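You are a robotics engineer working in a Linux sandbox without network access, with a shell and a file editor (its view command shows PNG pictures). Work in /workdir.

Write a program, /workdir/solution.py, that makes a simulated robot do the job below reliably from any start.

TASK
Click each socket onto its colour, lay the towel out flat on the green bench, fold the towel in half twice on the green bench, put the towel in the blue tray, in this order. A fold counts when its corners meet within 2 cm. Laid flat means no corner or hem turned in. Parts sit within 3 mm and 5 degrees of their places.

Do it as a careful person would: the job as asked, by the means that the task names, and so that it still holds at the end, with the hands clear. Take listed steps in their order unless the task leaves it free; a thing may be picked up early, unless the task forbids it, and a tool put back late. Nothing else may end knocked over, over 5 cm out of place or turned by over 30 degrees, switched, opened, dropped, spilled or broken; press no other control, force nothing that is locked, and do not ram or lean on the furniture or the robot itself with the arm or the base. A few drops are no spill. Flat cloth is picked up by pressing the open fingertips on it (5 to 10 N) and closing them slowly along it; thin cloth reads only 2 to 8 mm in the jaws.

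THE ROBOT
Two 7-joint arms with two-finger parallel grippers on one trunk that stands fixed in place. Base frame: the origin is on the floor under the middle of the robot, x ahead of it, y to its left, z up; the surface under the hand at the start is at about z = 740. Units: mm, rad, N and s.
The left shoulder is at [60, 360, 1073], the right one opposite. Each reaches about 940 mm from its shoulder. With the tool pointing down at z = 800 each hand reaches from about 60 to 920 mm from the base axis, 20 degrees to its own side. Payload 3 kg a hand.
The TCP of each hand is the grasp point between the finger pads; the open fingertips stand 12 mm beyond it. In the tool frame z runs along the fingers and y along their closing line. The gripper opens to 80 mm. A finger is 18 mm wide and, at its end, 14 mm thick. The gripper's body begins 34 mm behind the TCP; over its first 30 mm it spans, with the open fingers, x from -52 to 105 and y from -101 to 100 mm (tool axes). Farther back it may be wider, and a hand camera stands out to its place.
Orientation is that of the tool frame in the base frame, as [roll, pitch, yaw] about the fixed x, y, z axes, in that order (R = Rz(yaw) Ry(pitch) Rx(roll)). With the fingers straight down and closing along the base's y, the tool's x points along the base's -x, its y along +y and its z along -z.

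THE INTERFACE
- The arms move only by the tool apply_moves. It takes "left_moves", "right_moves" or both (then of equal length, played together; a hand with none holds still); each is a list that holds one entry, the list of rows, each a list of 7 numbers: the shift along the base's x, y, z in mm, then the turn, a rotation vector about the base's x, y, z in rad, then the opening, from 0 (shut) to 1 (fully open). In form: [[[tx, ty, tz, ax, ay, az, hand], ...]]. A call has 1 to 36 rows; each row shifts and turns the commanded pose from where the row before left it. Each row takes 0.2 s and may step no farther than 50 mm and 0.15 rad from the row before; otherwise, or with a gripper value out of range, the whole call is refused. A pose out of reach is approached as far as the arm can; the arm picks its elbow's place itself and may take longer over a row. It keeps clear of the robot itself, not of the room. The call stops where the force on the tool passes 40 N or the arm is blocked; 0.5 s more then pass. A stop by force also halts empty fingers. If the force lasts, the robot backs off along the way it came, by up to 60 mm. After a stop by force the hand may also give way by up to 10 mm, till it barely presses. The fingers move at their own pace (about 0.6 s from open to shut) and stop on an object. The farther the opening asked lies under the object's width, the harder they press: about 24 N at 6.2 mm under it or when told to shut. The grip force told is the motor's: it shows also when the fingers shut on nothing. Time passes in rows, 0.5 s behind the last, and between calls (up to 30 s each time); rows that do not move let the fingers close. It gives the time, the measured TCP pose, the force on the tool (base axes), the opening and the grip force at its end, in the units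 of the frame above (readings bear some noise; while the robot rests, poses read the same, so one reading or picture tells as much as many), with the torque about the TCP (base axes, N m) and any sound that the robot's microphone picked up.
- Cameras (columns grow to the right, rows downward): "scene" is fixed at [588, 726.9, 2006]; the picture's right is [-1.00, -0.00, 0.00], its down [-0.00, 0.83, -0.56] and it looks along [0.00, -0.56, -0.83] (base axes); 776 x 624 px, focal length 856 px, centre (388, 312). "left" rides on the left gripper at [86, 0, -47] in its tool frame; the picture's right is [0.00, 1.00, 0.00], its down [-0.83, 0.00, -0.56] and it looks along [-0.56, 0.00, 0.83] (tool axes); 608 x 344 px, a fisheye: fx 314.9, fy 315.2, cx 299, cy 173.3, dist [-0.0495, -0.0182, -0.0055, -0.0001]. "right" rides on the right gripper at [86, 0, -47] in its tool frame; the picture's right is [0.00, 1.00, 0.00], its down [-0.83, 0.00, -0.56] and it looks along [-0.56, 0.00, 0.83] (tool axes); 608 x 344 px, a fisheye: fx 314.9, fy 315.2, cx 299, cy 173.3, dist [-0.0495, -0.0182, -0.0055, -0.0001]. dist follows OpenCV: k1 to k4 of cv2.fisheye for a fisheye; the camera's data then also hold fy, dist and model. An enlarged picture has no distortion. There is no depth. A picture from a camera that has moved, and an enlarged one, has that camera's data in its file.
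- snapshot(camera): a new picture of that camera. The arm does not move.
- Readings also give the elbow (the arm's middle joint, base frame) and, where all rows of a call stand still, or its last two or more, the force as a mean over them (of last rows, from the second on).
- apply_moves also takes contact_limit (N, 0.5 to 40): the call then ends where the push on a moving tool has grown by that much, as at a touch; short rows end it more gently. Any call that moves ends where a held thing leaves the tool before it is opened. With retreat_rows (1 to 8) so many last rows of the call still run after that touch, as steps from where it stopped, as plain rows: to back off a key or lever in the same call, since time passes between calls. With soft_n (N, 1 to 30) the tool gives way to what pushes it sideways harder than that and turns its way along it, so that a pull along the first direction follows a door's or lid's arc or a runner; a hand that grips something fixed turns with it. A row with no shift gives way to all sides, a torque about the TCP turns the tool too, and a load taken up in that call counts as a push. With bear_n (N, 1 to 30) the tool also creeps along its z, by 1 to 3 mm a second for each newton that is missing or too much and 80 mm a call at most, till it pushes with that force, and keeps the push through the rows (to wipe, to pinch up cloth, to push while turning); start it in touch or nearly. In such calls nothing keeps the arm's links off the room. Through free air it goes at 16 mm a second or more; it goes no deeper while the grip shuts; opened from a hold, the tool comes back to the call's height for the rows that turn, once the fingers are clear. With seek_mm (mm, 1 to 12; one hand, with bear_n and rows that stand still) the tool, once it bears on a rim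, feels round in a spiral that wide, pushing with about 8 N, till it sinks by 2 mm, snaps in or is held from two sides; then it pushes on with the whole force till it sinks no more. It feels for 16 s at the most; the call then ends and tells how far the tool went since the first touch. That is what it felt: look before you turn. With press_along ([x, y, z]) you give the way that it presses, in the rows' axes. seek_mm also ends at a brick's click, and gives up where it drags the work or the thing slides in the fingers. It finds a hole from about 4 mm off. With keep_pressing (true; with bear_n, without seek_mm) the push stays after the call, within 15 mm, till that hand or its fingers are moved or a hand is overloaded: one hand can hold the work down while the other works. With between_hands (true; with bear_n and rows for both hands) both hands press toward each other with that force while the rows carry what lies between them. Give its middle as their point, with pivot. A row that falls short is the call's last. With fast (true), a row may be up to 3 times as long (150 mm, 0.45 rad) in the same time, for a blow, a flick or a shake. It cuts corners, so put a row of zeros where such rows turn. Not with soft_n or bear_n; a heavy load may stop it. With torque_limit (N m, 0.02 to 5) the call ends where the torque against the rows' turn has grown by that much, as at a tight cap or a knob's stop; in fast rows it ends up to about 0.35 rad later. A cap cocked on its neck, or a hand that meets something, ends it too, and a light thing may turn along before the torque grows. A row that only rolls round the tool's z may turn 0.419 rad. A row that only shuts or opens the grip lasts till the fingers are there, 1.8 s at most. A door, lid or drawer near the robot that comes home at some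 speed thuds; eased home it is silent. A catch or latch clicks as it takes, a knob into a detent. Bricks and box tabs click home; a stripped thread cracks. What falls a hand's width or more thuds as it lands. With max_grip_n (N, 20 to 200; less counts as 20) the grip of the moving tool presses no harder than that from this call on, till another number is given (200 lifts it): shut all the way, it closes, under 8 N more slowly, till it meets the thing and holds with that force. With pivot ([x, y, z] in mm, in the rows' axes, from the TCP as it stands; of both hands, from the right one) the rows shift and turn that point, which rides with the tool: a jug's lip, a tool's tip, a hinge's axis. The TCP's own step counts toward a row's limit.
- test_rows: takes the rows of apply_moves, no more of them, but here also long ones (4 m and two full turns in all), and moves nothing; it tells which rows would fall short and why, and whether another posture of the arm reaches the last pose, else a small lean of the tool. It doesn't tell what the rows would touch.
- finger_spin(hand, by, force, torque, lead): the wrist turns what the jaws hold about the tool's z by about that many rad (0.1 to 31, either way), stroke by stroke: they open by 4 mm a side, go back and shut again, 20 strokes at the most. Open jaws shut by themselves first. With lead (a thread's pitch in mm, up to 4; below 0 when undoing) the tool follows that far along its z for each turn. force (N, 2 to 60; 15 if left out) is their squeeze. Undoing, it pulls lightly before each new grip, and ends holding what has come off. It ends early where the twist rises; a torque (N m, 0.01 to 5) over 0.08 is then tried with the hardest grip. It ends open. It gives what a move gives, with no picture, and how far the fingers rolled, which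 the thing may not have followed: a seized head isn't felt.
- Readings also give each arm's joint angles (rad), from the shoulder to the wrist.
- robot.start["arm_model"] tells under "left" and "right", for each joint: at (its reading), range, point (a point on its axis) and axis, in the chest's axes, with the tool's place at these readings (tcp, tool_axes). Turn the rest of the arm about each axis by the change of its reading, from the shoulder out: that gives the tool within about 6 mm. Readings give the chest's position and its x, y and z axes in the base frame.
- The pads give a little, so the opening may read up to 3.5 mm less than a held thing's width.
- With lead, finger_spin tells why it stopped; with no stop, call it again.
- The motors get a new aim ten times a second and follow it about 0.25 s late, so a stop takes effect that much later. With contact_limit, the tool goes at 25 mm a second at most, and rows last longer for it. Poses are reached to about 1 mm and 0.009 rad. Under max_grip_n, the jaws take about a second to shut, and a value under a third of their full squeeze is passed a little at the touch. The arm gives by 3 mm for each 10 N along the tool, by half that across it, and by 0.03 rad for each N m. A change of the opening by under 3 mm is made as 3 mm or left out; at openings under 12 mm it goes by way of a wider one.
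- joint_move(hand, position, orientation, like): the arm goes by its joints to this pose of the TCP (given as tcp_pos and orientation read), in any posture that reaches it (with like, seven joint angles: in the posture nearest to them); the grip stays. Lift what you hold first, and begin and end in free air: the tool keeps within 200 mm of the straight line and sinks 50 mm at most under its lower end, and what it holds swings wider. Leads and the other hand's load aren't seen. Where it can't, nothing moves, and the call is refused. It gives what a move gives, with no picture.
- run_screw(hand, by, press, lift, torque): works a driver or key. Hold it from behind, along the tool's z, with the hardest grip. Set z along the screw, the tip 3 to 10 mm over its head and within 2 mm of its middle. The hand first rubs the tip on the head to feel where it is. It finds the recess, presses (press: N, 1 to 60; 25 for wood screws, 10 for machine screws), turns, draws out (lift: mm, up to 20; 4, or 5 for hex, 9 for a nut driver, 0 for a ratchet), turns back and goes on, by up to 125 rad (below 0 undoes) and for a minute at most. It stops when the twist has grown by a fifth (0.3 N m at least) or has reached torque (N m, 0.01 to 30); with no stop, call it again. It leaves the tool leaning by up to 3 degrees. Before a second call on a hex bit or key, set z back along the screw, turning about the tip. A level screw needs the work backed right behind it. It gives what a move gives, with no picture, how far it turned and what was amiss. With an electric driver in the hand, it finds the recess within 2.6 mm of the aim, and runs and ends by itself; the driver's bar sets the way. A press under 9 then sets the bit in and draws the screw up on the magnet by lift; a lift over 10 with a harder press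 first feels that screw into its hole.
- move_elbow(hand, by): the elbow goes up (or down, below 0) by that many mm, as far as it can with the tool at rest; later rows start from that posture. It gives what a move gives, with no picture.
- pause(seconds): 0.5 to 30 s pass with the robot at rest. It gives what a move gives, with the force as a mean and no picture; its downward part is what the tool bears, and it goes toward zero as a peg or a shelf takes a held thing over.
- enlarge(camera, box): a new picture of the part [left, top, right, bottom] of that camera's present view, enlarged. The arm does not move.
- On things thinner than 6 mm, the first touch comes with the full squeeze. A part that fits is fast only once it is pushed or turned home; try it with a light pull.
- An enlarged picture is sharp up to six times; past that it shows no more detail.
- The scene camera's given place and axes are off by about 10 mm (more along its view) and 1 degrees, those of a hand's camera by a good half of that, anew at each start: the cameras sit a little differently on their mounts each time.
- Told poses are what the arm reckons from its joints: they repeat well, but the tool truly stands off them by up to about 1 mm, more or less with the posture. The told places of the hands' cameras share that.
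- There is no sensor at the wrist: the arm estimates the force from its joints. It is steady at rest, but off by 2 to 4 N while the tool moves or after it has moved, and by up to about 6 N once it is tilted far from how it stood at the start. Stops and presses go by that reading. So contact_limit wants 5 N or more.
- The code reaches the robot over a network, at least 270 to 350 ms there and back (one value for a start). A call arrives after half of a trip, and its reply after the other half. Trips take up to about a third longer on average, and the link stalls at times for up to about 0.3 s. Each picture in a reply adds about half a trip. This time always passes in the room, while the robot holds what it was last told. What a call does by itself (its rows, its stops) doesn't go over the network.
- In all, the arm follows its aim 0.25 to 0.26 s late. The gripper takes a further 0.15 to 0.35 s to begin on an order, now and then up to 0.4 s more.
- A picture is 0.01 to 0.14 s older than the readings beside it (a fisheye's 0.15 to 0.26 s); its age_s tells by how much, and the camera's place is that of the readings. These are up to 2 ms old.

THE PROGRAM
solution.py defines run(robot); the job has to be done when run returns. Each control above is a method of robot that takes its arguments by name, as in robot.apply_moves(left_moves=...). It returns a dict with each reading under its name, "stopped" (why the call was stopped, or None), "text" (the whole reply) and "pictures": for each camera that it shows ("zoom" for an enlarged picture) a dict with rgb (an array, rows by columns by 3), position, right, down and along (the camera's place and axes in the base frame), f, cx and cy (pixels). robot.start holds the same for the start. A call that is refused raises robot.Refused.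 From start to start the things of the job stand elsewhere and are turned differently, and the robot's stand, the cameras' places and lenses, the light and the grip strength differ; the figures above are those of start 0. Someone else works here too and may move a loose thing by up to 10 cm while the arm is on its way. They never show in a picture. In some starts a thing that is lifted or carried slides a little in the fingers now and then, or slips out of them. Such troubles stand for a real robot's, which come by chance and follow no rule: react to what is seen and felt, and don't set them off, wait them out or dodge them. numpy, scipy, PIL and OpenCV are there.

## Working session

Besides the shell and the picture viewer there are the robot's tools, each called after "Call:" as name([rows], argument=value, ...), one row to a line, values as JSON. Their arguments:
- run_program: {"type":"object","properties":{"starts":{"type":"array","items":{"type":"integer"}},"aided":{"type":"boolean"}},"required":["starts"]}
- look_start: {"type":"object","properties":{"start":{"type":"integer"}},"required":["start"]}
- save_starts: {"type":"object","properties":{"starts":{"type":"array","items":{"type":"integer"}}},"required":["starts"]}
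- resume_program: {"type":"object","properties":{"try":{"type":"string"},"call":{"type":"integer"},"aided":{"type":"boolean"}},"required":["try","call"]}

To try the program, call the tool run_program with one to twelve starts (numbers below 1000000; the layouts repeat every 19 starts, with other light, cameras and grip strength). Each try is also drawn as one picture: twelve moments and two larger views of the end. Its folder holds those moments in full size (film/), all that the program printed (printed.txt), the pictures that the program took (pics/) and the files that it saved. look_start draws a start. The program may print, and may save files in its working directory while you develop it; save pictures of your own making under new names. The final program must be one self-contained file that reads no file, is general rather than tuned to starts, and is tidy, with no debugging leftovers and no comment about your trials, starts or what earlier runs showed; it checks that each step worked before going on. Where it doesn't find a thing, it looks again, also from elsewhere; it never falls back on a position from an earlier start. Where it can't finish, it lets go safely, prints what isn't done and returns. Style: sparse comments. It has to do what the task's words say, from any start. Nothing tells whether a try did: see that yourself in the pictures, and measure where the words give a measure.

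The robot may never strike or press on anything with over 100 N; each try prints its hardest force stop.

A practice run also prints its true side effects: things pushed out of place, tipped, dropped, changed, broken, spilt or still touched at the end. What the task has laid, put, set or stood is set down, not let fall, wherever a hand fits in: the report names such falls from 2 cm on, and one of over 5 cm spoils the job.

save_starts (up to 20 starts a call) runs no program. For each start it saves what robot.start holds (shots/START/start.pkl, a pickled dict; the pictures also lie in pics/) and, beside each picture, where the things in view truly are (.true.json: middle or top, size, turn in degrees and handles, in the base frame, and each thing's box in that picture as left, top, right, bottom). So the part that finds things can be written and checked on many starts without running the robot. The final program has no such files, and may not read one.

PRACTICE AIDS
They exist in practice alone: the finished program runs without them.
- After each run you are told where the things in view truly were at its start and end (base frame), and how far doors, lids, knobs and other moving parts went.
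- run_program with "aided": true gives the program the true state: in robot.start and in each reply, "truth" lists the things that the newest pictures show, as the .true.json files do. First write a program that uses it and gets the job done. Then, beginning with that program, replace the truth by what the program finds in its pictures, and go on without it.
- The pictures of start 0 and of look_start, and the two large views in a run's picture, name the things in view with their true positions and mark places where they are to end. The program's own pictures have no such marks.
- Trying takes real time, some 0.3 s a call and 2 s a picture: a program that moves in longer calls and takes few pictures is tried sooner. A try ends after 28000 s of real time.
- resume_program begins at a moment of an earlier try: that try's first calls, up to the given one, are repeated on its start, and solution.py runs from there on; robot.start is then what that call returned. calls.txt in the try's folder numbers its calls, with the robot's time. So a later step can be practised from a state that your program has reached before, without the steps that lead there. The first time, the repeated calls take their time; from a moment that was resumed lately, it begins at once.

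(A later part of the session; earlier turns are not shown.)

```bash
cd /workdir; sed -n 285,330p src/80_towel_job.py; echo ------; cat src/90_run.py; echo ------; cat src/75_tray.py; echo -----; cat dev/hooks.py
```

```text
        """How to take two tips, one to a hand: the stations from the pinch till it hangs, and the way along x that its top faces away from."""
        line = tips["left"].xy - tips["right"].xy
        lay = 1 if (towel.middle - tips["right"].xy) @ across(line) > 0 else -1
        plans = []
        for grasps in product(*(self.hem_grasps(hand, tip, -lay * SIDE[hand] * beside) for hand, tip in tips.items())):
            middle, half = (grasps[0][0] + grasps[1][0]) / 2, (grasps[0][0] - grasps[1][0]) / 2
            swing, shrink = wrap(np.pi / 2 - heading(half)), max(norm(half) - 12, 105) / norm(half) - 1
            stations, strains = [{} for _ in range(7)], []
            for hand, (p, axes, out) in zip(HANDS, grasps):
                yaw = lean_and_yaw(hand, p, axes)[3]
                turn = swing + np.clip(wrap(heading([lay, 0]) - heading(out) - swing), -1.2, 1.2)
                final, strain = wrist_angle(hand, self.middle + [0, 150 * SIDE[hand]], yaw + turn)
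                strains.append(strain + abs(final - yaw - turn))
                for station, t in zip(stations, np.linspace(0, 1, 7)):
                    station[hand] = (at(middle + t * (at(self.middle, 0) - middle), TOUCH + (HANG - TOUCH) * np.sqrt(t))
                                     + SIDE[hand] * (1 + t * shrink) * rot(t * swing * UP) @ half, tool(yaw + t * turn))
                stations[0][hand] = (p, axes)
            if max(strains) < 2.4 and self.possible(stations[0], *map(ease, stations[1:]), opening=PINCH):
                plans.append((max(strains), stations))
        return plans and (min(plans, key=lambda plan: plan[0])[1], lay)

    def spread(self, towel, tangled):
        """Takes the towel by what seem to be neighbouring corners, or else by one tip, and lays it down afresh."""
        tips = towel.tips()
        in_vain = [xy for share, xy in self.tried[-10:] if abs(share - towel.share) < 0.04]
        worth = {tip: np.sqrt(tip.crisp) + 0.15 * self.chance.random() - 0.35 * sum(norm(tip.xy - xy) < 50 for xy in in_vain)
                 for tip in tips}

        def merit(pair):
            line = pair[0].xy - pair[1].xy
            length = norm(line)
            return worth[pair[0]] + worth[pair[1]] + (length / 350 if length < TOWEL + 18 else 0) + 0.15 * line[1] / length

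        pairs = [pair for pair in permutations(tips, 2) if norm(pair[0].xy - pair[1].xy) > 170 and (pair[0].xy - pair[1].xy)[1] > -90]
        pairs = sorted(pairs, key=merit, reverse=True)[:0 if tangled else 6]
        nearly_flat = towel.share > 0.85 and towel.is_oblong(0, TOWEL, TOWEL, 60, 60)
        if nearly_flat and (towel.share > 0.96 or len(in_vain) < 4):
            near = towel.facing([-1, 0])
            pairs.insert(0, (towel.corner_tip(near), towel.corner_tip(near + 1)))
        for pair in pairs:
            plan = self.plan_spread(towel, dict(zip(HANDS, pair)), 70 if nearly_flat else 42)
            if plan:
                note("## spread", plan[1], [(t.xy, t.crisp, label(self, t)) for t in pair])
                self.tried += [(towel.share, tip.xy) for tip in pair]
                return self.lay_by_two(*plan)
        for tip in sorted(tips, key=worth.get, reverse=True):
------


# ---------------------------------------------------------------- the job

def run(robot):
    arms = Arms(robot)
    sockets = SocketJob(arms)
    try:
        sockets.run()
    except Trouble as trouble:
        print(f"Not done: the sockets ({trouble}) and the towel.")
    else:
        towel = TowelJob(arms, sockets.rail, sockets.board)
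        for name, step in (("the towel", towel.run), ("putting the tray back", towel.return_tray)):
            try:
                step()
            except Trouble as trouble:
                print(f"Not done: {name} ({trouble}).")
    arms.park(*HANDS)
------


# ---------------------------------------------------------------- the tray

TRAY = np.array([130.0, 130.0])
RIM = BENCH + 30


class Tray:
    """The tray, which the right hand slides aside for the towel's sake and later back."""

    def __init__(self, arms):
        self.arms = arms
        self.place = None
        self.moved, self.turned = np.zeros(2), 0.0

    def overlook(self, xy, yaw=0.9, pitch=0.4, radius=520):
        arms = self.arms
        p, axes = arms.viewpoint("right", at(xy, BENCH), yaw, pitch, 430)
        arms.move({"right": [(at(arms.tcp("right"), max(arms.tcp("right")[2], BENCH + 150)),), (p, axes, 80)]})
        return arms.look("right", at(xy, BENCH), radius)

    def find(self, xy):
        for shift in ((0, 0), (0, -200), (200, 0), (0, 300)):
            spot = np.array(xy) + shift
            for _ in range(3):
                view = self.overlook(spot)
                grid = Grid(spot - 420, spot + 420, 3.0)
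                rgb, free = view.flatten(grid, RIM)
                place, score = grid.find_rectangle((likeness(rgb, 5) - bench_likeness(rgb)) * free, TRAY,
                                                   np.radians(np.arange(-45, 45, 1.0)))
                note("tray", place.middle, place.angle * 57.3, score)
                if score < 0.22:
                    break
                if norm(place.middle - spot) < 90 and score > 0.35:
                    self.place = place
                    return view
                spot = place.middle
        raise Trouble("the tray was not found")

    def has_strayed(self, views, grid):
        """Whether the pictures show much of the tray's blue away from its place."""
        maps = [view.flatten(grid, BENCH + 5) for view in views]
        blue = sum(likeness(rgb, 5) * free for rgb, free in maps) / (sum(free for _, free in maps) + 0.3)
        return ((blue > 0.6) & (self.place.outside(grid.xy) > 20)).sum() * grid.cell ** 2 > 3000

    def slide(self, shift, turn):
        """Slides it, then looks how far it went; tries again if that is not near enough."""
        arms = self.arms
        goal = self.moved + shift, self.turned + turn
        for _ in range(4):
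            shift, turn, before = goal[0] - self.moved, goal[1] - self.turned, self.place
            if norm(shift) < 15 and abs(turn) < 0.12:
                return
            try:
                held = self.pull(shift, turn)
            except Trouble as trouble:
                note("TROUBLE", trouble)
                held = False
            arms.grip(["right"], [26])
            arms.rise("right", RIM + 100)
            self.find(before.middle + held * shift)
            arms.straighten("right")
            if held:
                self.moved = self.moved + self.place.middle - before.middle
                self.turned += turn + wrap(4 * (self.place.angle - before.angle - turn)) / 4
        raise Trouble("the tray could not be slid into place")

    def pull(self, shift, turn):
        """Takes the tray by a wall and pulls it along; tells whether the wall was in the fingers."""
        arms, place = self.arms, self.place
        paths = []
        for normal, side in product(np.r_[place.axes.T, -place.axes.T], (1, -1)):
            arm, yaw = at(normal * (TRAY[0] - 2), 0), heading(normal) + side * np.pi / 2
            paths.append([(at(place.middle + t * shift, RIM - 6) + rot(t * t * turn * UP) @ arm, tool(yaw + t * t * turn))
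                          for t in np.linspace(0, 1, 6)])
        path = min(paths, key=lambda path: max(abs(skeleton("right", *pose)[1] - 500) / 50
                                               + wrist_angle("right", pose[0], lean_and_yaw("right", *pose)[3])[1] for pose in path))
        p, axes = path[0]
        arms.go("right", (p + 120 * UP, axes, 26), (p + 30 * UP,))
        if arms.move({"right": (p,)}, step=5, contact_limit=9):
            return False
        arms.grip(["right"], [0] * 3)
        note("wall", arms.width("right"))
        if arms.width("right") < 0.8:
            return False
        arms.move({"right": [(p + UP, axes) for p, axes in path[1:]]}, step=15)
        return True
-----


# ======== development hooks
import pickle as _pk, time as _time, traceback as _tb
_LOG = open('log.txt', 'w'); _N = [0, 0]; _T0 = _time.time()
def _fmt(x):
    if isinstance(x, np.ndarray): return str(np.round(x.astype(float), 2 if np.abs(x).max(initial=0) < 4 else 1).tolist()).replace(' ', '')
    if isinstance(x, (float, np.floating)): return '%.2f' % x
    if isinstance(x, (list, tuple)): return '(' + ' '.join(_fmt(y) for y in x) + ')'
    return str(x)
def note(*a): print(*[_fmt(x) for x in a], file=_LOG, flush=True)
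class _Spy:
    def __init__(s, r): s._r = r; s.start = r.start; s.Refused = r.Refused; s.truth = r.start.get('truth'); s.pic = None
    def __getattr__(s, name):
        def call(**kw):
            out = getattr(s._r, name)(**kw); _N[0] += 1
            if out.get('clock',0)>globals().get('HARD_CAP',1e9): raise KeyboardInterrupt('HARD CAP')
            if out.get('truth'): s.truth = out['truth']
            if name == 'enlarge': s.pic = out['pictures']['zoom']
            elif name == 'test_rows': note('  #%d test' % _N[0], out['text'][:260].replace('\n', ' '))
            else:
                hs = [h for h in HANDS if h + '_moves' in kw or kw.get('hand') == h] or HANDS
                note('  #%d t=%.0f' % (_N[0], out['clock']), name if name != 'apply_moves' else len(kw[hs[0] + '_moves'][0]), {k: v for k, v in kw.items() if 'moves' not in k} or '',
                     *[(h[0], np.array(out[h + '_tcp_pos']), np.round(out[h + '_wrist_force']).astype(int).tolist(), out[h + '_gripper_width'], round(out[h + '_grip_force'])) for h in hs],
                     (out['stopped'] or '')[:150], out.get('heard', '') or '',
                     *['| ' + l[:300] for l in out['text'].split('\n') if l.strip() and not l.startswith(('clock', 'left_', 'right_', 'chest', 'left joints', 'right joints', 'stopped', 'heard', 'truth'))][:3])
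            return out
        return call
_look = Arms.look
def _look2(self, camera, point, radius):
    import sys
    v = _look(self, camera, point, radius); _N[1] += 1; v.name = 'v%03d_%s' % (_N[1], sys._getframe(1).f_code.co_name.strip('<>'))
    pic = dict(self.robot.pic); pic['rgb'] = cv2.imencode('.png', pic['rgb'])[1]
    _pk.dump(dict(pic=pic, camera=camera, mount=self.mounts[camera].copy(), free=np.packbits(v.free > 0.5), truth=self.robot.truth,
                  now={k: x for k, x in self.now.items() if k not in ('pictures', 'arm_model')}), open(v.name + '.pkl', 'wb'))
    note('  #%d %s %s' % (_N[0], v.name, camera))
    return v
Arms.look = _look2
_run = run
def run(robot):
    try: _run(_Spy(robot))
    except KeyboardInterrupt: note('HARD CAP')
    except Exception: note(_tb.format_exc()); print(_tb.format_exc()[-400:])
    note('real time', _time.time() - _T0)
```

```bash
cd /workdir; cat src/10_head.py src/50_arms.py
```

```text
"""Clicks the sockets onto their rail, then spreads the towel, folds it twice and lays it in the tray.

Units are mm, rad and N in the robot's base frame.
"""
from itertools import islice, permutations, product, zip_longest

import cv2
import numpy as np
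from scipy.ndimage import gaussian_filter1d, minimum_filter1d
from scipy.optimize import least_squares
from scipy.spatial.transform import Rotation

HANDS = ("left", "right")
SIDE = {"left": 1, "right": -1}
BENCH = 740.0
UP = np.array([0.0, 0.0, 1.0])
DOWN = np.diag([-1.0, 1.0, -1.0])
SQUARE = np.array([[1.0, 1], [-1, 1], [-1, -1], [1, -1]])


class Trouble(Exception):
    """A step did not work out; it may be tried again."""


def other_hand(hand):
    return HANDS[hand == "left"]


def rot(vector):
    return Rotation.from_rotvec(vector).as_matrix()


def rotvec(matrix):
    return Rotation.from_matrix(matrix).as_rotvec()


def tool(yaw=0.0, pitch=0.0):
    """Fingers down, turned by yaw; a positive pitch lifts the camera."""
    return rot([0, 0, yaw]) @ rot([0, pitch, 0]) @ DOWN


def norm(v):
    return float(np.linalg.norm(v))


def unit(v):
    v = np.asarray(v, float)
    return v / (np.linalg.norm(v, axis=-1, keepdims=True) + 1e-12)


def at(xy, z):
    return np.array([xy[0], xy[1], z], float)


def heading(v):
    return float(np.arctan2(v[1], v[0]))


def way(angle):
    return np.array([np.cos(angle), np.sin(angle)])


def across(v):
    return np.array([-v[1], v[0]])


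def wrap(angle):
    return (angle + np.pi) % (2 * np.pi) - np.pi


def frame_along(z, x=(1.0, 0.0, 0.0)):
    """A frame with the given z axis whose x axis is as near to x as can be."""
    z = unit(z)
    y = np.cross(z, x)
    if norm(y) < 1e-6:
        y = np.cross(z, [0, 1.0, 0])
    y = unit(y)
    return np.column_stack([np.cross(y, z), y, z])


def turn_between(a, b):
    """The least turn, as a rotation vector, that takes direction a to direction b."""
    return unit(np.cross(a, b)) * np.arccos(np.clip(a @ b, -1, 1))


def box_corners(low, high):
    return np.array([[x, y, z] for x in (low[0], high[0]) for y in (low[1], high[1]) for z in (low[2], high[2])], float)


# ---------------------------------------------------------------- the arms

def bearing(hand, p):
    return heading([p[0] - 60, p[1] - 360 * SIDE[hand]])


def wrist_angle(hand, p, yaw):
    """The yaw as the wrist would turn to it, and how far that is from the middle of its range."""
    middle = bearing(hand, p) - 0.785 * SIDE[hand]
    return middle + wrap(yaw - middle), abs(wrap(yaw - middle))


def lean_and_yaw(hand, p, axes):
    lean = turn_between(-UP, axes[:, 2])
    return np.r_[lean, wrist_angle(hand, p, heading(-(rot(-lean) @ axes)[:, 0]))[0]]


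def skeleton(hand, p, axes):
    """Balls (x, y, z, radius) that stand for an arm with its elbow up, and how far its wrist is from its shoulder."""
    shoulder = np.array([60.0, 360 * SIDE[hand], 1073])
    flange = p - 207 * axes[:, 2]
    wrist = flange + 88 * unit(np.cross(axes[:, 2], np.cross(shoulder - flange, axes[:, 2])))
    span = norm(wrist - shoulder)
    along = np.clip((span ** 2 + 327 ** 2 - 393 ** 2) / (2 * span), -327, 327)
    frame = frame_along(wrist - shoulder, UP)
    elbow = shoulder + frame @ [np.sqrt(327 ** 2 - along ** 2), 0, along]
    limbs = ((p + axes @ [0, -75, -65], p + axes @ [0, 75, -65], 32), (p, p + axes @ [85, 0, -80], 30),
             (p - 130 * axes[:, 2], p - 230 * axes[:, 2], 55), (flange, wrist, 62), (wrist, elbow, 72), (elbow, shoulder, 70))
    return np.concatenate([np.c_[np.linspace(a, b, 8), [radius] * 8] for a, b, radius in limbs]), span


def in_reach(hand, p, axes, margin=0.0):
    return 228 + margin < skeleton(hand, p, axes)[1] < 703 - margin


def eased(hand, p, axes):
    """The pose, leaned as little as will do, so that the wrist is neither too far from the shoulder nor too near."""
    hinge = at(across(way(bearing(hand, p))), 0)
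    for lean in sorted(np.arange(-0.7, 0.71, 0.05), key=abs):
        if 245 < skeleton(hand, p, rot(lean * hinge) @ axes)[1] < 690:
            return p, rot(lean * hinge) @ axes
    return p, axes


def arms_apart(poses):
    """The least distance between the arms at these poses."""
    a, b = (skeleton(hand, *poses[hand][:2])[0] for hand in HANDS)
    return (np.linalg.norm(a[:, None, :3] - b[:, :3], axis=2) - a[:, 3:] - b[:, 3]).min()


def clearance(p, axes, opening, obstacles):
    """The least distance of the gripper from the bench and from a cloud of points."""
    gap = opening / 2
    boxes = np.array([[[-9, gap, -20], [9, gap + 15, 12.5]], [[-13, gap, -34], [13, gap + 30, -17]],
                      [[-24, 0, -150], [24, 102, -34]], [[-52, 0, -150], [-24, 50, -49]],
                      [[24, 0, -150], [96, 30, -50]], [[24, 0, -150], [106, 30, -62]]])
    local = (obstacles - p) @ axes
    local[:, 1] = np.abs(local[:, 1])
    outside = np.maximum(np.maximum(boxes[:, :1] - local, local - boxes[:, 1:]), 0)
    corners = np.concatenate([box_corners(low * [1, 0, 1] - high * [0, 1, 0], high) for low, high in boxes])
    return min(np.linalg.norm(outside, axis=2).min(initial=99), (p + corners @ axes.T)[:, 2].min() - BENCH + 3)


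class Arms:
    """Both arms and the cameras. A goal is (position, axes, opening in mm); None or nothing keeps what is."""

    def __init__(self, robot):
        self.robot, self.now = robot, robot.start
        self.opening = {hand: min(80.0, self.width(hand)) for hand in HANDS}
        self.mounts = {camera: np.zeros(6) for camera in ("scene",) + HANDS}
        self.eyes = {}
        for hand in HANDS:
            p, axes = self.pose(hand)
            eye, eye_axes = camera_pose(robot.start["pictures"][hand])
            self.eyes[hand] = (axes.T @ (eye - p), axes.T @ eye_axes)

    def pose(self, hand):
        return self.tcp(hand), Rotation.from_euler("xyz", self.now[hand + "_orientation"]).as_matrix()

    def tcp(self, hand):
        return np.array(self.now[hand + "_tcp_pos"], float)

    def width(self, hand):
        return self.now[hand + "_gripper_width"]

    def plan(self, goals, step):
        goals = {hand: g if isinstance(g, list) else [g] for hand, g in goals.items()}
        state = {hand: (*self.pose(hand), self.opening[hand]) for hand in goals}
        rows = {hand: [] for hand in goals}
        for legs in zip(*goals.values()):
            spans, count = {}, 1
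            for hand, leg in zip(goals, legs):
                old = state[hand]
                new = state[hand] = tuple(o if n is None else n for o, n in zip(old, (*leg, None, None, None)))
                a, b = lean_and_yaw(hand, *old[:2]), lean_and_yaw(hand, *new[:2])
                spans[hand] = (new[0] - old[0], a, b)
                count = max(count, norm(new[0] - old[0]) / step, (norm(b[:3] - a[:3]) + abs(b[3] - a[3])) / 0.14)
            count = int(np.ceil(count))
            for hand, (shift, a, b) in spans.items():
                turns = [rot(q[:3]) @ tool(q[3]) for q in np.linspace(a, b, count + 1)]
                rows[hand] += [[*shift / count, *rotvec(s @ r.T), state[hand][2] / 80] for r, s in zip(turns, turns[1:])]
        return rows

    def play(self, rows, **options):
        """Plays the rows; gives the reason if they were stopped."""
        for first in range(0, len(next(iter(rows.values()))), 36):
            part = {hand: [[float(x) for x in row] for row in r[first:first + 36]] for hand, r in rows.items()}
            self.now = self.robot.apply_moves(**{hand + "_moves": [r] for hand, r in part.items()}, **options)
            self.opening.update({hand: 80 * r[-1][6] for hand, r in part.items()})
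            if self.now["stopped"]:
                return self.now["stopped"]
        return None

    def move(self, goals, step=45.0, **options):
        return self.play(self.plan(goals, step), **options)

    def go(self, hand, *goals, step=45.0):
        """A move of one hand that has to arrive."""
        self.travel({hand: list(goals)}, step)

    def travel(self, goals, step=45.0):
        ends = {hand: [goal[0] for goal in legs if goal[0] is not None][-1] for hand, legs in goals.items()}
        for _ in range(2):
            stopped = self.move(goals, step)
            miss = max(norm(self.tcp(hand) - end) for hand, end in ends.items())
            if stopped or miss < 3 or miss > 20:
                break
            goals = {hand: (end,) for hand, end in ends.items()}
        if stopped or miss > 6:
            raise Trouble(f"a hand did not get through: {stopped or 'out of reach'}")

    def grip(self, hands, openings, **options):
        return self.play({hand: [[0] * 6 + [o / 80] for o in openings] for hand in hands}, **options)

    def wait(self, seconds):
        self.now = self.robot.pause(seconds=seconds)

    def reaches(self, hand, *goals):
        """Whether the last goal is in reach by way of the others."""
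        steps = np.array(self.plan({hand: list(goals)}, 45.0)[hand])
        rows = []
        for part in np.array_split(steps, min(len(steps), 36)):
            turn = np.linalg.multi_dot([np.eye(3)] + [rot(row[3:6]) for row in part[::-1]])
            rows.append([float(x) for x in (*part[:, :3].sum(0), *rotvec(turn), 1)])
        try:
            return "would fall short" not in self.robot.test_rows(**{hand + "_moves": [rows]})["text"]
        except self.robot.Refused:
            return False

    def rise(self, hand, z):
        if self.tcp(hand)[2] < z:
            self.move({hand: (at(self.tcp(hand), z),)})

    def park(self, *hands):
        """Takes hands up and aside, out of each other's way."""
        self.move({hand: [(at(self.tcp(hand), max(self.tcp(hand)[2], BENCH + 150)),),
                          (at((400, 560 * SIDE[hand]), BENCH + 330), tool(), 80)] for hand in hands})

    def straighten(self, hand):
        """Brings an arm whose elbow has wandered back to the upright posture; the hand has to be in free air."""
        p, axes = self.pose(hand)
        joints, side, aim = self.now[hand + "_joint angles"], SIDE[hand], bearing(hand, p)
        elbow = skeleton(hand, p, axes)[0][39, :3]
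        if norm(elbow - self.now[hand + "_elbow"]) < 60 and abs(joints[2]) < 1.2:
            return
        lean = np.arctan2((elbow[:2] - [60, 360 * side]) @ way(aim), elbow[2] - 1073) - 0.255
        like = [-side * aim, lean, 0, joints[3], 0, np.pi - lean - joints[3], side * (lean_and_yaw(hand, p, axes)[3] - aim)]
        try:
            self.now = self.robot.joint_move(hand=hand, position=p.tolist(), orientation=self.now[hand + "_orientation"],
                                             like=[float(q) for q in like])
        except self.robot.Refused as refused:
            note("REFUSED", refused)
            self.now = self.robot.move_elbow(hand=hand, by=300)
        note("straightened", hand, np.array(joints), np.array(self.now[hand + "_joint angles"]), norm(elbow - self.now[hand + "_elbow"]))

    def viewpoint(self, hand, point, yaw, pitch, distance):
        """The pose from which the hand's camera looks straight at a point."""
        axes = tool(yaw, pitch)
        eye, eye_axes = self.eyes[hand]
        return point - axes @ (eye + distance * eye_axes[:, 2]), axes

    def look(self, camera, point, radius):
        """An enlarged picture of a ball round a point, with the fingers marked as hiding what is behind them."""
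        picture = self.robot.start["pictures"][camera]
        eye, eye_axes = camera_pose(picture)
        if camera in HANDS:
            p, axes = self.pose(camera)
            eye, eye_axes = p + axes @ self.eyes[camera][0], axes @ self.eyes[camera][1]
        q = (point - eye) @ eye_axes
        off = np.arctan2(norm(q[:2]), q[2])
        off = off * (1 + picture["dist"][0] * off ** 2) if camera in HANDS else np.tan(off)
        size = np.array(picture["rgb"].shape[1::-1])
        half = picture["f"] * np.arctan2(radius, norm(q))
        middle = np.clip([picture["cx"], picture["cy"]] + picture["f"] * off * unit(q[:2]), 10, size - 10)
        box = np.r_[np.maximum(middle - half, 0), np.minimum(middle + half, size)]
        reply = self.robot.enlarge(camera=camera, box=[int(b) for b in box])
        view = View(reply["pictures"]["zoom"], camera, self.mounts[camera])
        if camera in HANDS:
            gap, margin = self.width(camera) / 2, 0.5 if self.mounts[camera].any() else 6.0
            finger = np.r_[box_corners([-9 - margin, gap - margin, -20], [9 + margin, gap + 15 + margin, 12 + margin]),
                           box_corners([-14, gap + 10, -40], [14, gap + 36, -34])]
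            for side in (1, -1):
                view.hide(p + finger * [1, side, 1] @ axes.T)
        return view
```

```bash
cd /workdir; cat src/70_cloth.py; cat dev/dry.py dev/mock.py dev/pk.py dev/br.py
```

```text
# ---------------------------------------------------------------- seeing the towel

CLOTH = BENCH + 1.5
TOWEL = 372.0


def cloth_evidence(rgb):
    """Positive on the red towel, negative on the green bench and the blue tray."""
    r, g, b = np.moveaxis(rgb, -1, 0)
    red = np.clip((r - np.maximum(g, b)) / (r + g + 12) / 0.08, -1, 1)
    return np.where(red > 0, red * ramp((g - b) / (np.abs(r - b) + 6), 0.45, 0.3), red)


def largest_part(mask):
    outlines = cv2.findContours(np.uint8(mask), cv2.RETR_EXTERNAL, cv2.CHAIN_APPROX_NONE)[0]
    return max(outlines, key=cv2.contourArea)[:, 0] if outlines else np.zeros((1, 2), np.int32)


def even_outline(points):
    """A closed outline, anticlockwise and smoothed, with a point to each mm."""
    points = gaussian_filter1d(points, 1.5, axis=0, mode="wrap")
    if cv2.contourArea(np.float32(points), True) < 0:
        points = points[::-1]
    points = np.r_[points, points[:1]]
    run = np.r_[0, np.cumsum(np.linalg.norm(np.diff(points, axis=0), axis=1))]
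    return np.column_stack([np.interp(np.arange(0, run[-1] + 1e-9), run, points[:, k]) for k in (0, 1)])


class Tip:
    """A place where the towel sticks out; crisp is the chance that it is one of the towel's own corners."""

    def __init__(self, outline, k, crisp):
        self.outline, self.xy, self.crisp = np.roll(outline, -k, 0), outline[k], crisp

    def beside(self, run):
        """The outline's point so far anticlockwise from the tip, and the way out of the towel there."""
        return self.outline[run], -across(unit(self.outline[run + 14] - self.outline[run - 14]))


class Towel:
    """The towel's footprint: what all views agree that it covers."""

    def __init__(self, views, middle, left_out=(), z=CLOTH, reach=400):
        self.grid = grid = Grid(middle - reach, middle + reach, 1.0)
        self.maps = [view.flatten(grid, z) for view in views]
        self.evidence = np.array([np.where(free > 0.9, cloth_evidence(rgb), 0) for rgb, free in self.maps])
        covered = (self.evidence > 0.5).any(0) & ~(self.evidence < 0).any(0)
        for outline in left_out:
            covered &= ~grid.paint(outline)
        self.outline = even_outline(grid.place(largest_part(cv2.morphologyEx(np.uint8(covered), cv2.MORPH_OPEN, disc(1)))))
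        self.mask = grid.paint(self.outline)
        self.share = self.mask.sum() / TOWEL ** 2
        self.middle = grid.xy[self.mask].mean(0)
        if self.share > 0.05:
            self.fit_sides()
            self.measure_lift()

    def measure_lift(self):
        """How far the views differ: along the outline, little at a flat hem; at the corners, as a rough height in mm."""
        disputed = self.grid.xy[(self.evidence > 0.3).any(0) & (self.evidence < -0.3).any(0)]
        self.curls = (np.linalg.norm(self.corners[:, None] - disputed, axis=2) < 35).sum(1) / 40
        along = unit(np.roll(self.outline, -4, 0) - np.roll(self.outline, 4, 0))
        beyond = self.outline[:, None] - across(along.T).T[:, None] * np.arange(0.5, 14)[:, None]
        column, row = np.moveaxis(np.clip(np.round(self.grid.pixel(beyond)).astype(int), 0, len(self.mask) - 1), -1, 0)
        self.lift = np.sort((self.evidence[:, row, column] > 0).sum(2), axis=0)[-2]

    def fit_sides(self):
        """Fits four straight sides; side k runs anticlockwise from corner k to the next."""
        middle, size, degrees = cv2.minAreaRect(np.float32(self.outline))
        rough = Rectangle(middle, np.radians(degrees), np.array(size) / 2).outline()
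        ways = unit(np.roll(rough, -1, 0) - rough)
        self.nearest = np.array([(self.outline - c) @ across(w) for c, w in zip(rough, ways)]).argmin(0)
        lines = []
        for k in range(4):
            points = self.outline[self.nearest == k]
            points = points if len(points) > 20 else np.linspace(rough[k], rough[(k + 1) % 4], 9)
            vx, vy, x, y = cv2.fitLine(np.float32(points), cv2.DIST_L1, 0, 0.01, 0.01).ravel()
            along = np.array([vx, vy]) * np.sign(ways[k] @ [vx, vy])
            lines.append((-across(along), np.array([x, y])) if along @ ways[k] > 0.9 else (-across(ways[k]), rough[k]))
        self.normals = np.array([normal for normal, _ in lines], float)
        offsets = np.array([normal @ point for normal, point in lines])
        self.corners = np.array([np.linalg.solve(self.normals[[k - 1, k]], offsets[[k - 1, k]]) for k in range(4)])
        self.lengths = np.linalg.norm(np.roll(self.corners, -1, 0) - self.corners, axis=1)
        self.gaps = np.linalg.norm(self.corners[:, None] - self.outline, axis=2).min(1)
        astray = np.abs(self.outline @ self.normals.T - offsets).min(1)
        astray *= (np.linalg.norm(self.outline[:, None] - self.corners, axis=2) > np.clip(1.6 * self.gaps + 10, 45, 110)).all(1)
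        self.astray = np.array([astray[self.nearest == k].max(initial=0) for k in range(4)])

    def facing(self, direction):
        """The side that looks most nearly this way."""
        return int((self.normals @ direction).argmax())

    def on_side(self, k):
        """The outline's point at the middle of a side."""
        k %= 4
        aim = (self.corners[k] + self.corners[(k + 1) % 4]) / 2
        near = self.outline[np.argsort(np.linalg.norm(self.outline - aim, axis=1))[:25]]
        return aim + self.normals[k] * np.median((near - aim) @ self.normals[k])

    def is_oblong(self, k, length, breadth, slack, gap):
        """Whether it is a clean rectangle whose side k has this length."""
        return (np.abs(np.roll(self.lengths, -k) - [length, breadth] * 2).max() < slack
                and max(self.gaps.max(), self.astray.max()) < gap)

    def corner_tip(self, k):
        return Tip(self.outline, int(np.linalg.norm(self.outline - self.corners[k % 4], axis=1).argmin()), 1.0)

    def tips(self):
        def angles(reach):
            ahead, behind = (np.roll(self.outline, n, 0) - self.outline for n in (-reach, reach))
            return (np.arctan2(behind[:, 1], behind[:, 0]) - np.arctan2(ahead[:, 1], ahead[:, 0])) % (2 * np.pi)

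        close, angle, wide = angles(8), angles(22), angles(45)
        found = []
        for k in np.flatnonzero((angle == minimum_filter1d(angle, 41, mode="wrap")) & (angle < 2.6)):
            lift = max(self.lift.take(k + side * np.arange(6, 41), mode="wrap").mean() for side in (-1, 1))
            odds = 3.8 - 2.8 * max(close[k] - 1.9, 0) - 1.1 * abs(wide[k] - 1.6) - 1.6 * np.log1p(lift)
            found.append(Tip(self.outline, k, 1 / (1 + np.exp(-odds))))
        return found

    def still_at(self, view, xy):
        """Whether a new picture shows the outline round a place as it was."""
        rgb, free = view.flatten(self.grid, CLOTH)
        seen = (free > 0.9) & (np.linalg.norm(self.grid.xy - xy, axis=2) < 50)
        evidence = cloth_evidence(rgb[seen])
        return np.where(self.mask[seen], evidence < -0.3, evidence > 0.3).sum() < 0.1 * seen.sum() + 50
exec(open('/workdir/dev/mock.py').read())
log=[]
def note(*a): log.append(a)
for n in map(int,sys.argv[1:] or range(19)):
    job=make_job(n); print('layout',n,job.middle,job.near_edge,round(job.left_limit),job.tray.place.middle)
    def survey(poly):
        def f():
            job.views_round0(job.middle,350); return painted(poly)
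        return f
    for off,ang in (((0,0),0),((20,0),0.1),((-20,0),-0.1)):
      try:
        sq=Rectangle(job.middle+off,ang,[187,187]).outline(); T=painted(sq)
        log.clear(); job.spread(T,False); print('   ',[l[:2] for l in log if '##' in l[0]]) if log[0][1]!=-1 else 0; job.spread(painted(Rectangle(job.middle+off,ang,[100,187]).outline()),True); job.survey=survey(sq); job.survey(); log.clear()
        job.drag(T,np.array([80.,0]))
        for k in range(4):
            log.clear(); job.sweep(T,k)
            if not log: print('   no sweep',T.corners[k])
            log.clear(); job.stretch(T,k)
            if not log: print('   no stretch',T.normals[k])
            T.gaps[k]=55; log.clear(); job.sweep(T,k); T.gaps[k]=0
            if not log: print('   no big sweep',T.corners[k])
        job.survey=survey(Rectangle(np.array([max(job.near_edge+222,490),job.left_limit-240])+off,heading(FIRST_LAY)+ang/2,[93,187]).outline()); S=job.fold_once(T)
        job.survey=survey(Rectangle(np.array([job.near_edge+215,job.middle[1]+40])+off,heading(SECOND_LAY),[93,93]).outline()); P=job.fold_again(S)
        job.put_in_tray(P)
      except Trouble as e: print('   TROUBLE',off,e,[l[0] for l in log][-1:]); job.let_go()
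exec(open('/workdir/dev/ld.py').read()); exec(open('/workdir/dev/xt.py').read())
sys.path.insert(0,'/workdir/dev'); import layouts
class Fake:
    class Refused(Exception): pass
    truth=None
    def __init__(s,n):
        s.start=pickle.load(open(f'/workdir/shots/{n}/start.pkl','rb')); s.now=dict(s.start); s.calls=0; s.rows=0; s.worst=999; s.verbose=False
    def apply_moves(s,**kw):
        s.calls+=1; now=dict(s.now); n=len(next(v for k,v in kw.items() if 'moves' in k)[0]); s.rows+=n
        assert 1<=n<=36
        P={h:[np.array(now[h+'_tcp_pos'],float),Rotation.from_euler('xyz',now[h+'_orientation']).as_matrix()] for h in HANDS}
        for i in range(n):
            for h in HANDS:
                if h+'_moves' in kw:
                    r=np.array(kw[h+'_moves'][0][i]); assert len(kw[h+'_moves'][0])==n and norm(r[:3])<=50 and norm(r[3:6])<=0.15 and 0<=r[6]<=1,r
                    P[h]=[P[h][0]+r[:3],rot(r[3:6])@P[h][1]]; now[h+'_gripper_width']=max(80*r[6],7.4); now[h+'_grip_force']=30
                    if not 215<skeleton(h,*P[h])[1]<710 and sys._getframe(3).f_code.co_name not in ('travel','views_round'): print('   !reach',h,P[h][0],round(skeleton(h,*P[h])[1]),sys._getframe(3).f_code.co_name,sys._getframe(4).f_code.co_name)
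            a=arms_apart(P)
            if a<20: print('   !apart',round(a),P['left'][0],P['right'][0],sys._getframe(3).f_code.co_name,sys._getframe(4).f_code.co_name)
            if kw.get('contact_limit')==5 and norm(P['left'][0]-P['right'][0])>290: break
        for h in HANDS:
            now[h+'_tcp_pos']=P[h][0].tolist(); now[h+'_orientation']=Rotation.from_matrix(P[h][1]).as_euler('xyz').tolist()
        now['stopped']=None; s.now=now; return now
    def pause(s,**k): return s.now
class Paint:
    name='x'
    def __init__(s,poly): s.poly=poly
    def flatten(s,grid,z):
        return np.where(grid.paint(s.poly)[...,None],[150.,40,40],[60.,110,70]),np.ones(grid.shape)
def painted(poly): return Towel([Paint(poly)]*2,np.mean(poly,0))
Towel.still_at=lambda *a:True
def make_job(n):
    d=layouts.things(n); arms=Arms(Fake(n)); arms.straighten=lambda h:None
    r=d['socket rail']; b=d['socket board']; t=d['blue tray']; g=d['green bench']
    rail=Rail(at(r['centre'],PAD_LEVEL),rot([0,0,np.radians(r['yaw']+90)])); board=Rectangle(b['centre'][:2],np.radians(b['yaw']+90),[170,90])
    job=TowelJob(arms,rail,board); job.variant=0; job.near_edge=g['top'][0]-405-5
    job.tray.place=Rectangle([job.middle[0]+20,min(job.left_limit-645,t['centre'][1])],0,TRAY); job.tray.find=lambda xy:None
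    job.check_unmoved=lambda *a:True; job.check_in_tray=lambda:None; arms.look=lambda *a:Paint(None)
    job.views_round0=job.views_round
    return job
exec(open('/workdir/dev/ld.py').read())
import re
def one(run,n):
    return load(f'{run}/v{n:03d}_*')[0]
def corners(run,n): return np.array(tw(one(run,n))['own_corners'])
def offs(C,u,v):
    P=np.c_[C[:,:2]@u,C[:,:2]@v]; P-=P.mean(0); D=np.linalg.norm(C[:,None]-C,axis=2)
    return 'u %s v %s z %s max %d pairs %d'%(P[:,0].round().astype(int),P[:,1].round().astype(int),(C[:,2]-740).astype(int),D.max(),max(D[0,1],D[2,3],D[0,3],D[1,2]))
for d in sorted(glob.glob('/workdir/runs/'+sys.argv[1])):
    run=os.path.basename(d); L=open(d+'/log.txt').read().split('\n')
    last=0; flat=None; st=None
    for i,l in enumerate(L):
        m=re.search(r' v(\d+)_',l)
        if m: last=int(m.group(1))
        if l.startswith('## fold 1'): flat=last; st=None
        if l.startswith('## fold 2'):
            C0=corners(run,flat); C=corners(run,last); B=np.argsort(C0[:,0])[:2]; T=np.argsort(C0[:,0])[2:]
            B=B[np.argsort(C[B,0])]; T=T[np.argsort(C[T,0])]; st=1; pin=[]; strip=C
        if l.startswith('pinched') and st: pin.append(l[8:])
        if l.startswith('STATE') and st==1:
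            st=None
            if len(pin)!=1 and len(sys.argv)<3: continue
            C=corners(run,last); order=[T[0],B[0],B[1],T[1]]
            if C[T[0],2]+C[B[0],2]<0: pass
            P=towel_of([one(run,n) for n in range(last-3,last+1)]); k=P.facing(SECOND_LAY); u=-P.normals[k]; v=P.normals[(k+1)%4]
            print(run[9:],last,*pin,offs(C[order],u,v),P.lengths.round().astype(int),P.gaps.round().astype(int)); st=2
        if l.startswith('IN TRAY') and st==2:
            C=corners(run,last); P=Towel([one(run,last-1),one(run,last)],mid_of([one(run,last)]),z=CLOTH+5); k=P.facing([0,-1]); u=-P.normals[k]; v=P.normals[(k+1)%4]
            print('      tray',offs(C[order],u,v),P.lengths.round().astype(int),P.gaps.round().astype(int)); st=None
import sys,glob,re
for d in sorted(glob.glob('/workdir/runs/'+sys.argv[1])):
    out=[]; t=0
    for l in open(d+'/log.txt').read().split('\n'):
        m=re.search(r' t=(\d+)',l)
        if m: t=int(m.group(1))
        w=l.split()
        if not w: continue
        if w[0]=='VARIANT': out.append(l[8:])
        elif w[0]=='STATE': out.append('[%s]'%w[1][1:])
        elif l.startswith('## spread'): out.append('S' if '1.00' not in l else 'N')
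        elif l.startswith('## by one'): out.append('o')
        elif l.startswith('## sweep'): out.append('sweep%d'%float(w[-1]))
        elif l.startswith('## stretch'): out.append('str%d'%float(w[-1]))
        elif l.startswith('## drag'): out.append('drag')
        elif l.startswith('## fold'): out.append('F%s@%d'%(w[2],t) if w[2]=='1' else 'F2'); 
        elif l.startswith('## tow'): out.append('TOW')
        elif w[0]=='pinched' and out and any(x.startswith('F2') for x in out[-4:]) and not out[-1].startswith('['): out.append('p'+w[1].strip('()')[:-1])
        elif w[0] in('arch','spine','lifted'): out.append(w[0][0]+w[1][:-1])
        elif w[0]=='TROUBLE': out.append('!<'+l[8:40]+'>')
        elif w[0] in('MOVED','STRAYED','FAILED','TIME','HARD','Traceback','SOCKETS'): out.append(' '.join(w[:3]))
        elif l.startswith('IN TRAY'): out.append('TRAY')
        elif w[0]=='END': out.append('END@%d'%t)
    print(d.split('/')[-1][4:],' '.join(out)); 
```

```bash
cd /workdir; cat dev/x26.py | head -90; python3 dev/br.py '068_*'; python3 dev/pk.py '068_*' all; ls runs | tail -40
```

```text
import os
HARD_CAP=2000
ORDER=None; HELD_FOURFOLD=1.5
def layers(job,tag,point=None):
    arms=job.arms
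    v=arms.look('scene',at(arms.tcp('right'),770) if point is None else point,200)
    t=towel_truth(job)
    if not t: return note(tag,'no truth')
    C=np.array(t['own_corners'])[ORDER]; D=np.linalg.norm(C[:,None]-C,axis=2)
    r=np.linalg.norm(C-arms.tcp('right'),axis=1)
    note(tag,v.name,'L4-L3 %d L1-L2 %d L3-L2 %d max %d'%(r[0]-r[1],r[3]-r[2],r[1]-r[2],D.max()),'z',(C[:,2]-740).astype(int).tolist(),'w',arms.width('right'))
def uv(job,tag,out):
    C=np.array(towel_truth(job)['own_corners'])[ORDER]; D=np.linalg.norm(C[:,None]-C,axis=2); Q=C[:,:2]-C[1:3,:2].mean(0)
    note(tag,'u',(Q@-out).round().astype(int).tolist(),'v',(Q@across(out)).round().astype(int).tolist(),'z',(C[:,2]-740).astype(int).tolist(),'max %d'%D.max())
def set_order(job):
    global ORDER
    job.arms.look('scene',at(job.middle,745),250); C=np.array(towel_truth(job)['own_corners']); i=np.argsort(C[:,0])
    a,b=i[:2][np.argsort(-C[i[:2],2])],i[2:][np.argsort(-C[i[2:],2])]
    ORDER=[a[0],a[1],b[1],b[0]]; note('ORDER',ORDER)
def scoop2(job,station,out,P):
    arms=job.arms; W=P['W']; job.touch(station,W); stops=[W]+list(P.get('stops',()))+[0]
    for a,b in zip(stops,stops[1:]):
        gaps=np.r_[[a]*3,np.arange(a-4,max(b,8),-4),[b]*(4 if b==0 else 2)]
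        creep=np.r_[0,0,-np.diff(np.maximum(gaps,6))[:-1]]/2
        if a!=W and P.get('clear'):
            arms.move({'right':(arms.tcp('right')+P['clear']*UP,)},step=3)
        arms.play({"right": [[*-c * out, 0, 0, 0, 0, gap / 80] for c, gap in zip(creep, gaps)]}, **({} if a!=W and P.get('clear') else dict(bear_n=P.get('N',9))))
        if b: arms.look('right',arms.tcp('right'),60); note('stop',arms.width('right'),arms.tcp('right'))
    job.tighten(station); note('spine',arms.width('right'),arms.tcp('right'))
def tow2(job,packet,P):
    global SCOOP
    arms,place=job.arms,job.tray.place; SCOOP=P['W']
    k=packet.facing(SECOND_LAY); out=packet.normals[k]
    axes = rot(at(P.get('tilt',0.04) * across(out), 0)) @ tool(heading(out) + np.pi / 2)
    station = {"right": (at(packet.on_side(k) - (SCOOP / 2 - P.get('o',5)) * out + P.get('along',0)*across(out), TOUCH), axes)}
    job.hover(station,SCOOP); scoop2(job,station,out,P); layers(job,'scooped'); arms.look('right',arms.tcp('right'),60)
    into = min(np.r_[place.axes.T, -place.axes.T], key=lambda axis: axis[1])
    p = arms.tcp("right"); tail=p[:2]-90*out; goals=[p+at(a*out,h) for a,h in P['lift']]+[at(place.middle + a * into, TOUCH + h) for a,h in P['path']]
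    for n,q in enumerate(goals):
        stations=[]
        for r in np.linspace(p, q, int(norm(q - p) / 20) + 2)[1:]:
            if n>=len(P['lift']): tail = r[:2] + 90 * unit(tail - r[:2]) if not P.get('hang') else r[:2]-90*unit(into if n>len(P['lift']) else out+(into-out)*norm(r-p)/norm(q-p))
            else: tail=r[:2]-90*out
            stations.append({"right": (r, tool(heading(r[:2] - tail) + np.pi / 2))})
        p=q; job.carry(*stations)
        if n in P.get('looks',range(99)): layers(job,'at %d'%n)
    arms.grip(["right"], [30]); arms.rise("right", BENCH + 120)
    job.tray.overlook(place.middle, 0.3, -0.2, 200); uv(job,'TRAY',into)
def tow3(job,packet,P):
    global SCOOP
    arms,tray=job.arms,job.tray; SCOOP=P['W']
    k=packet.facing(SECOND_LAY); out=unit(packet.normals[k]+packet.normals[k-1]); tip=packet.outline[(packet.outline@out).argmax()]
    tip=packet.corners[k]+out*((tip-packet.corners[k])@out)
    if P.get('turn',1):
        tray.slide(np.zeros(2),np.pi/4*(-1 if tray.turned>0 else 1)-tray.place.angle)
    place=tray.place
    diag=out
    if 'side' in P:
        out=packet.normals[k]; tip=packet.corners[k]-P['side']*packet.normals[k-1]
    axes = rot(at(P.get('tilt',0.04) * across(out), 0)) @ tool(heading(out) + np.pi / 2)
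    station = {"right": (at(tip - (SCOOP / 2 - P.get('o',5)) * out, TOUCH), axes)}
    job.hover(station,SCOOP); job.scoop(station,out); skew=wrap(heading(out)-heading(diag)); out=diag; layers(job,'scooped'); arms.look('right',arms.tcp('right'),60)
    into = unit(min(place.outline()-place.middle, key=lambda axis: axis[1]))
    p = arms.tcp("right"); tail=p[:2]-110*out; goals=[p+at(a*out,h) for a,h in P['lift']]+[at(place.middle + a * into, TOUCH + h) for a,h in P['path']]
    for n,q in enumerate(goals):
        stations=[]
        for r in np.linspace(p, q, int(norm(q - p) / 20) + 2)[1:]:
            tail = r[:2] + 110 * unit(tail - r[:2])
            stations.append({"right": (r, tool(heading(r[:2] - tail) + np.pi / 2+skew))})
        p=q; job.carry(*stations)
        if n in P.get('looks',range(99)): layers(job,'at %d'%n)
    arms.grip(["right"], [30]); arms.rise("right", BENCH + 120)
    job.tray.overlook(place.middle, 0.3, -0.2, 200); uv(job,'TRAY',rot(np.pi/4*UP)[:2,:2]@into)
def run26(robot):
    arms,job=restore(robot); note('VARIANT',P,os.getcwd())
    global ORDER
    if P.get('strip'):
        set_order(job); packet=job.fold_again(stub(job)); uv(job,'BENCH',SECOND_LAY); arms.park('left')
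    else: packet=stub(job); ORDER=P['order']; job.arms.look('scene',at(job.middle,745),250); uv(job,'BENCH',SECOND_LAY)
    if P.get('settle'):
        k=packet.facing(SECOND_LAY); out=packet.normals[k]; W=P['W']
        station = {"right": (at(packet.on_side(k) - (W / 2 - 5) * out, TOUCH), rot(at(0.04 * across(out), 0)) @ tool(heading(out) + np.pi / 2))}
        job.hover(station,W); scoop2(job,station,out,P); p=arms.tcp('right')
        arms.move({'right':[(p+8*UP,),(p+at(P['settle']*out,12),)]},step=15); arms.grip(['right'],[30]); job.withdraw(['right'])
        packet=job.survey(); uv(job,'SETTLED',out); arms.park('left')
    (tow3 if P.get('corner') else tow2)(job,packet,P)
run=run26
start383 (6 2) 56 [.19] o [.35] S [.43] o [.35] S [.72] S [.00] sweep13 [.00] str362 [.01] F1@409 [.51] F2 p1.8 p2.8 p3.5 a4.5 [.27] !<the second fold is not neat> [.27] o [.32] S [.28] S [.28] o [.24] S [.79] S [.00] sweep19 sweep14 [.02] TIME UP
start409 (6 2) 70 [.44] o [.56] S [.94] N [.90] sweep30 [.01] N [.95] N [.90] sweep11 sweep28 !<a hand did not get through: out > [.90] sweep28 [.92] S [.93] S [.99] str362 [.01] F1@585 [.51] F2 p3.0 p6.2 a6.5 [.24] TOW s14.6 [.25] TOW s6.2 l6.2 TRAY END@826
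start420 (2 5) 70 [.45] S [.82] S [.99] F1@212 [.51] F2 p4.1 a4.6 [.25] TOW s7.4 l7.2 TRAY END@358
start422 (2 5) 70 [.24] S [.58] S [.91] [.92] [.91] N [.99] str356 [.02] F1@300 [.52] F2 p3.2 p5.2 a5.2 [.25] TOW s19.3 [.24] !<the second fold is not neat> [.24] o [.28] S [.73] S [.82] S [.02] F1@741 [.52] F2 p2.9 p5.0 a6.8 [.25] TOW s17.5 [.23] !<the second fold is not neat> [.23] TIME UP
start423 (6 2) 70 [.20] S [.62] S [.97] N [.99] str353 [.03] F1@277 [.51] F2 p3.2 p4.2 a6.5 [.26] TOW s19.0 [.25] !<the second fold is not neat> [.25] o [.41] S [.80] S [.02] N [.00] sweep17 [.01] N [.01] str363 [.03] F1@800 [.52] F2 p2.7 p3.6 a5.7 [.25] TOW s13.7 [.23] !<the second fold is not neat> [.23] TIME UP
start425 (6 2) 56 [.20] S [.57] S [.00] sweep12 [.01] N [.99] [.99] [.99] N [.01] N [.99] N [.92] N [.99] [.99] [.99] N [.99] N [.99] [.99] [.99] N [.99] sweep18 [.00] F1@803 [.51] F2 p2.2 p3.3 p3.4 a7.6 [.25] !<the second fold is not neat> [.25] TIME UP
start427 (2 5) 70 [.20] o [.50] S [.81] S [.99] N [.00] str361 [.02] F1@316 [.51] F2 p2.7 p5.3 a4.2 [.25] TOW s4.6 [.22] !<the second fold is not neat> [.22] o [.32] S [.27] S [.47] drag [.49] o [.42] S [.55] S [.99] [.99] [.99] TIME UP
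start429 (6 2) 70 [.29] S [.57] S [.99] str355 [.99] N !<the towel slipped out of the fin> [.46] S [.91] N !<a hand did not get through: out > [.91] N !<a hand did not get through: out > [.91] S [.85] S [.99] N [.01] F1@540 [.51] F2 p2.9 p4.3 a6.5 [.25] TOW s6.8 l6.5 TRAY !<the towel does not lie neatly in> [.13] o [.26] S [.58] S !<a hand did not get through: out > [.58] o [.38] TIME UP
start431 (6 2) 70 [.24] S [.55] S [.48] o [.48] S [.79] S [.00] str361 [.01] F1@410 [.51] F2 p2.9 p3.6 a6.5 [.26] TOW s6.3 l6.1 TRAY !<the towel does not lie neatly in> [.11] o [.21] S !<the fingers missed the towel> [.25] drag [.27] o [.29] S [.66] S [.00] str359 [.02] F1@863 [.51] F2 p2.7 p3.4 a4.6 [.26] TOW s7.1 l6.9 HARD CAP
start433 (6 2) 56 [.23] S [.64] S [.00] str361 [.02] F1@240 [.51] F2 p3.1 p12.1 p3.1 !<the fingers missed the towel> [.40] o [.31] S [.59] S [.99] sweep24 !<a hand did not get through: out > [.99] sweep24 [.97] N [.99] sweep25 [.99] sweep24 [.99] N [.00] sweep12 !<a hand did not get through: out > [.00] F1@734 [.51] F2 p3.1 p2.8 p3.4 a13.0 a3.7 [.27] !<the second fold is not neat> [.27] TIME UP
start434 (2 5) 70 [.24] S [.47] S [.86] N [.01] str362 [.02] F1@322 [.51] F2 p1.5 p3.0 p3.3 !<the fingers missed the towel> [.44] o [.29] drag [.30] S [.90] S [.96] sweep47 [.01] F1@635 [.51] F2 p2.4 p3.3 p3.0 !<the fingers missed the towel> [.40] o [.30] TIME UP
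start436 (2 5) 70 [.23] S [.45] S [.56] o [.38] S [.72] S [.01] F1@373 [.52] F2 p2.5 p9.7 p4.3 a5.4 [.25] TOW s8.6 l8.3 TRAY !<the towel does not lie neatly in> [.14] o [.27] S [.57] S [.54] o [.29] S [.60] TIME UP
383 69 (1.80) (2.80) (3.50) u [  6   7   2 -15] v [ 14   7 -15  -6] z [1 1 1 1] max 31 pairs 31 [217 194 186 184] [ 4 27  8  2]
409 86 (3.00) (6.20) u [  4   4   4 -12] v [ 1 -3 -1  3] z [11  8  2  1] max 19 pairs 19 [189 179 185 178] [4 2 4 1]
      tray u [-17   5   6   6] v [ 6 -6  0  0] z [13 13  7  5] max 25 pairs 25 [190 178 180 184] [4 6 3 4]
420 50 (4.10) u [ 10  10   5 -25] v [-1 -8 -4 12] z [4 3 1 1] max 40 pairs 37 [185 178 187 191] [8 8 4 1]
      tray u [ 3  3  0 -7] v [ 0 -4 -2  6] z [10  9  7  5] max 14 pairs 12 [197 176 173 180] [8 7 0 2]
422 66 (3.20) (5.20) u [  3   4   5 -13] v [ 1 -2 -5  5] z [5 3 1 1] max 20 pairs 20 [192 188 182 186] [5 3 7 2]
422 107 (2.90) (5.00) u [ 2  3  4 -9] v [-2  0 -2  3] z [10  5  3  1] max 14 pairs 14 [189 186 186 184] [4 3 6 3]
423 58 (3.20) (4.20) u [  5   8   1 -14] v [-2 -5  0  7] z [3 2 3 1] max 24 pairs 20 [198 183 183 188] [10  2  4  0]
423 111 (2.70) (3.60) u [  9  12   8 -29] v [  5   2   4 -12] z [3 1 1 1] max 43 pairs 41 [189 181 186 189] [5 3 5 2]
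425 113 (2.20) (3.30) (3.40) u [-2 -5 13 -6] v [  7   6 -11  -2] z [2 1 3 1] max 25 pairs 25 [202 173 175 199] [16  8 13  5]
427 61 (2.70) (5.30) u [ 29  27  26 -82] v [ 23  22  25 -71] z [4 2 1 1] max 142 pairs 142 [187 180 187 192] [4 6 5 4]
429 83 (2.90) (4.30) u [-4  6  4 -6] v [ 1 -1 -2  2] z [ 8 11  1  1] max 16 pairs 10 [188 182 186 188] [5 4 4 4]
      tray u [-16   6   6   5] v [ 4 -1 -2 -1] z [ 9 16  6  5] max 23 pairs 23 [170 179 183 192] [4 3 3 6]
431 65 (2.90) (3.60) u [  7   7  -3 -11] v [-1 -4 -1  7] z [2 1 2 1] max 21 pairs 19 [195 184 186 189] [10  4  6  2]
      tray u [ 3  2 -1 -3] v [ 0 -2 -1  4] z [10  9  7  5] max 8 pairs 8 [192 173 173 174] [6 6 6 3]
431 116 (2.70) (3.40) u [  2   6   3 -11] v [ 4  3 -7  1] z [9 7 2 1] max 17 pairs 16 [195 189 186 188] [ 5 11  5  6]
433 51 (3.10) (12.10) (3.10) u [ 158  159 -159 -158] v [-2  1 -2  3] z [14  1  1  8] max 337 pairs 337 [206 227 210 369] [50  4  4 46]
433 108 (3.10) (2.80) (3.40) u [-13 -10  31  -7] v [ 21  14 -36   1] z [8 1 1 1] max 71 pairs 64 [214 173 185 233] [56  9  7  1]
434 54 (1.50) (3.00) (3.30) u [ 173  176 -173 -176] v [ 0 -3  1  2] z [3 2 1 3] max 361 pairs 358 [196 282 195 376] [30  2  1 26]
434 86 (2.40) (3.30) (3.00) u [ 161  162 -162 -161] v [ 2  2 -4  0] z [13 11  5  8] max 336 pairs 336 [191 261 192 355] [28  5  2 33]
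436 61 (2.50) (9.70) (4.30) u [  4   4   3 -11] v [-4 -2  0  5] z [6 5 3 2] max 17 pairs 17 [193 184 187 183] [4 4 6 4]
      tray u [-13   8   7  -1] v [ 1 -4  0  3] z [11 11  6  6] max 21 pairs 21 [190 181 181 180] [3 3 4 8]
053_start408
054_start408
055_start408
056_start408
057_start380
057_start381
057_start383
057_start393
057_start396
057_start398
057_start401
057_start405
057_start409
057_start410
057_start413
057_start416
058_start408
059_start408
060_start408
061_start408
062_start408
063_start408
064_start408
065_start408
066_start408
067_start408
068_start383
068_start409
068_start420
068_start422
068_start423
068_start425
068_start427
068_start429
068_start431
068_start433
068_start434
068_start436
069_start420
070_start422
```

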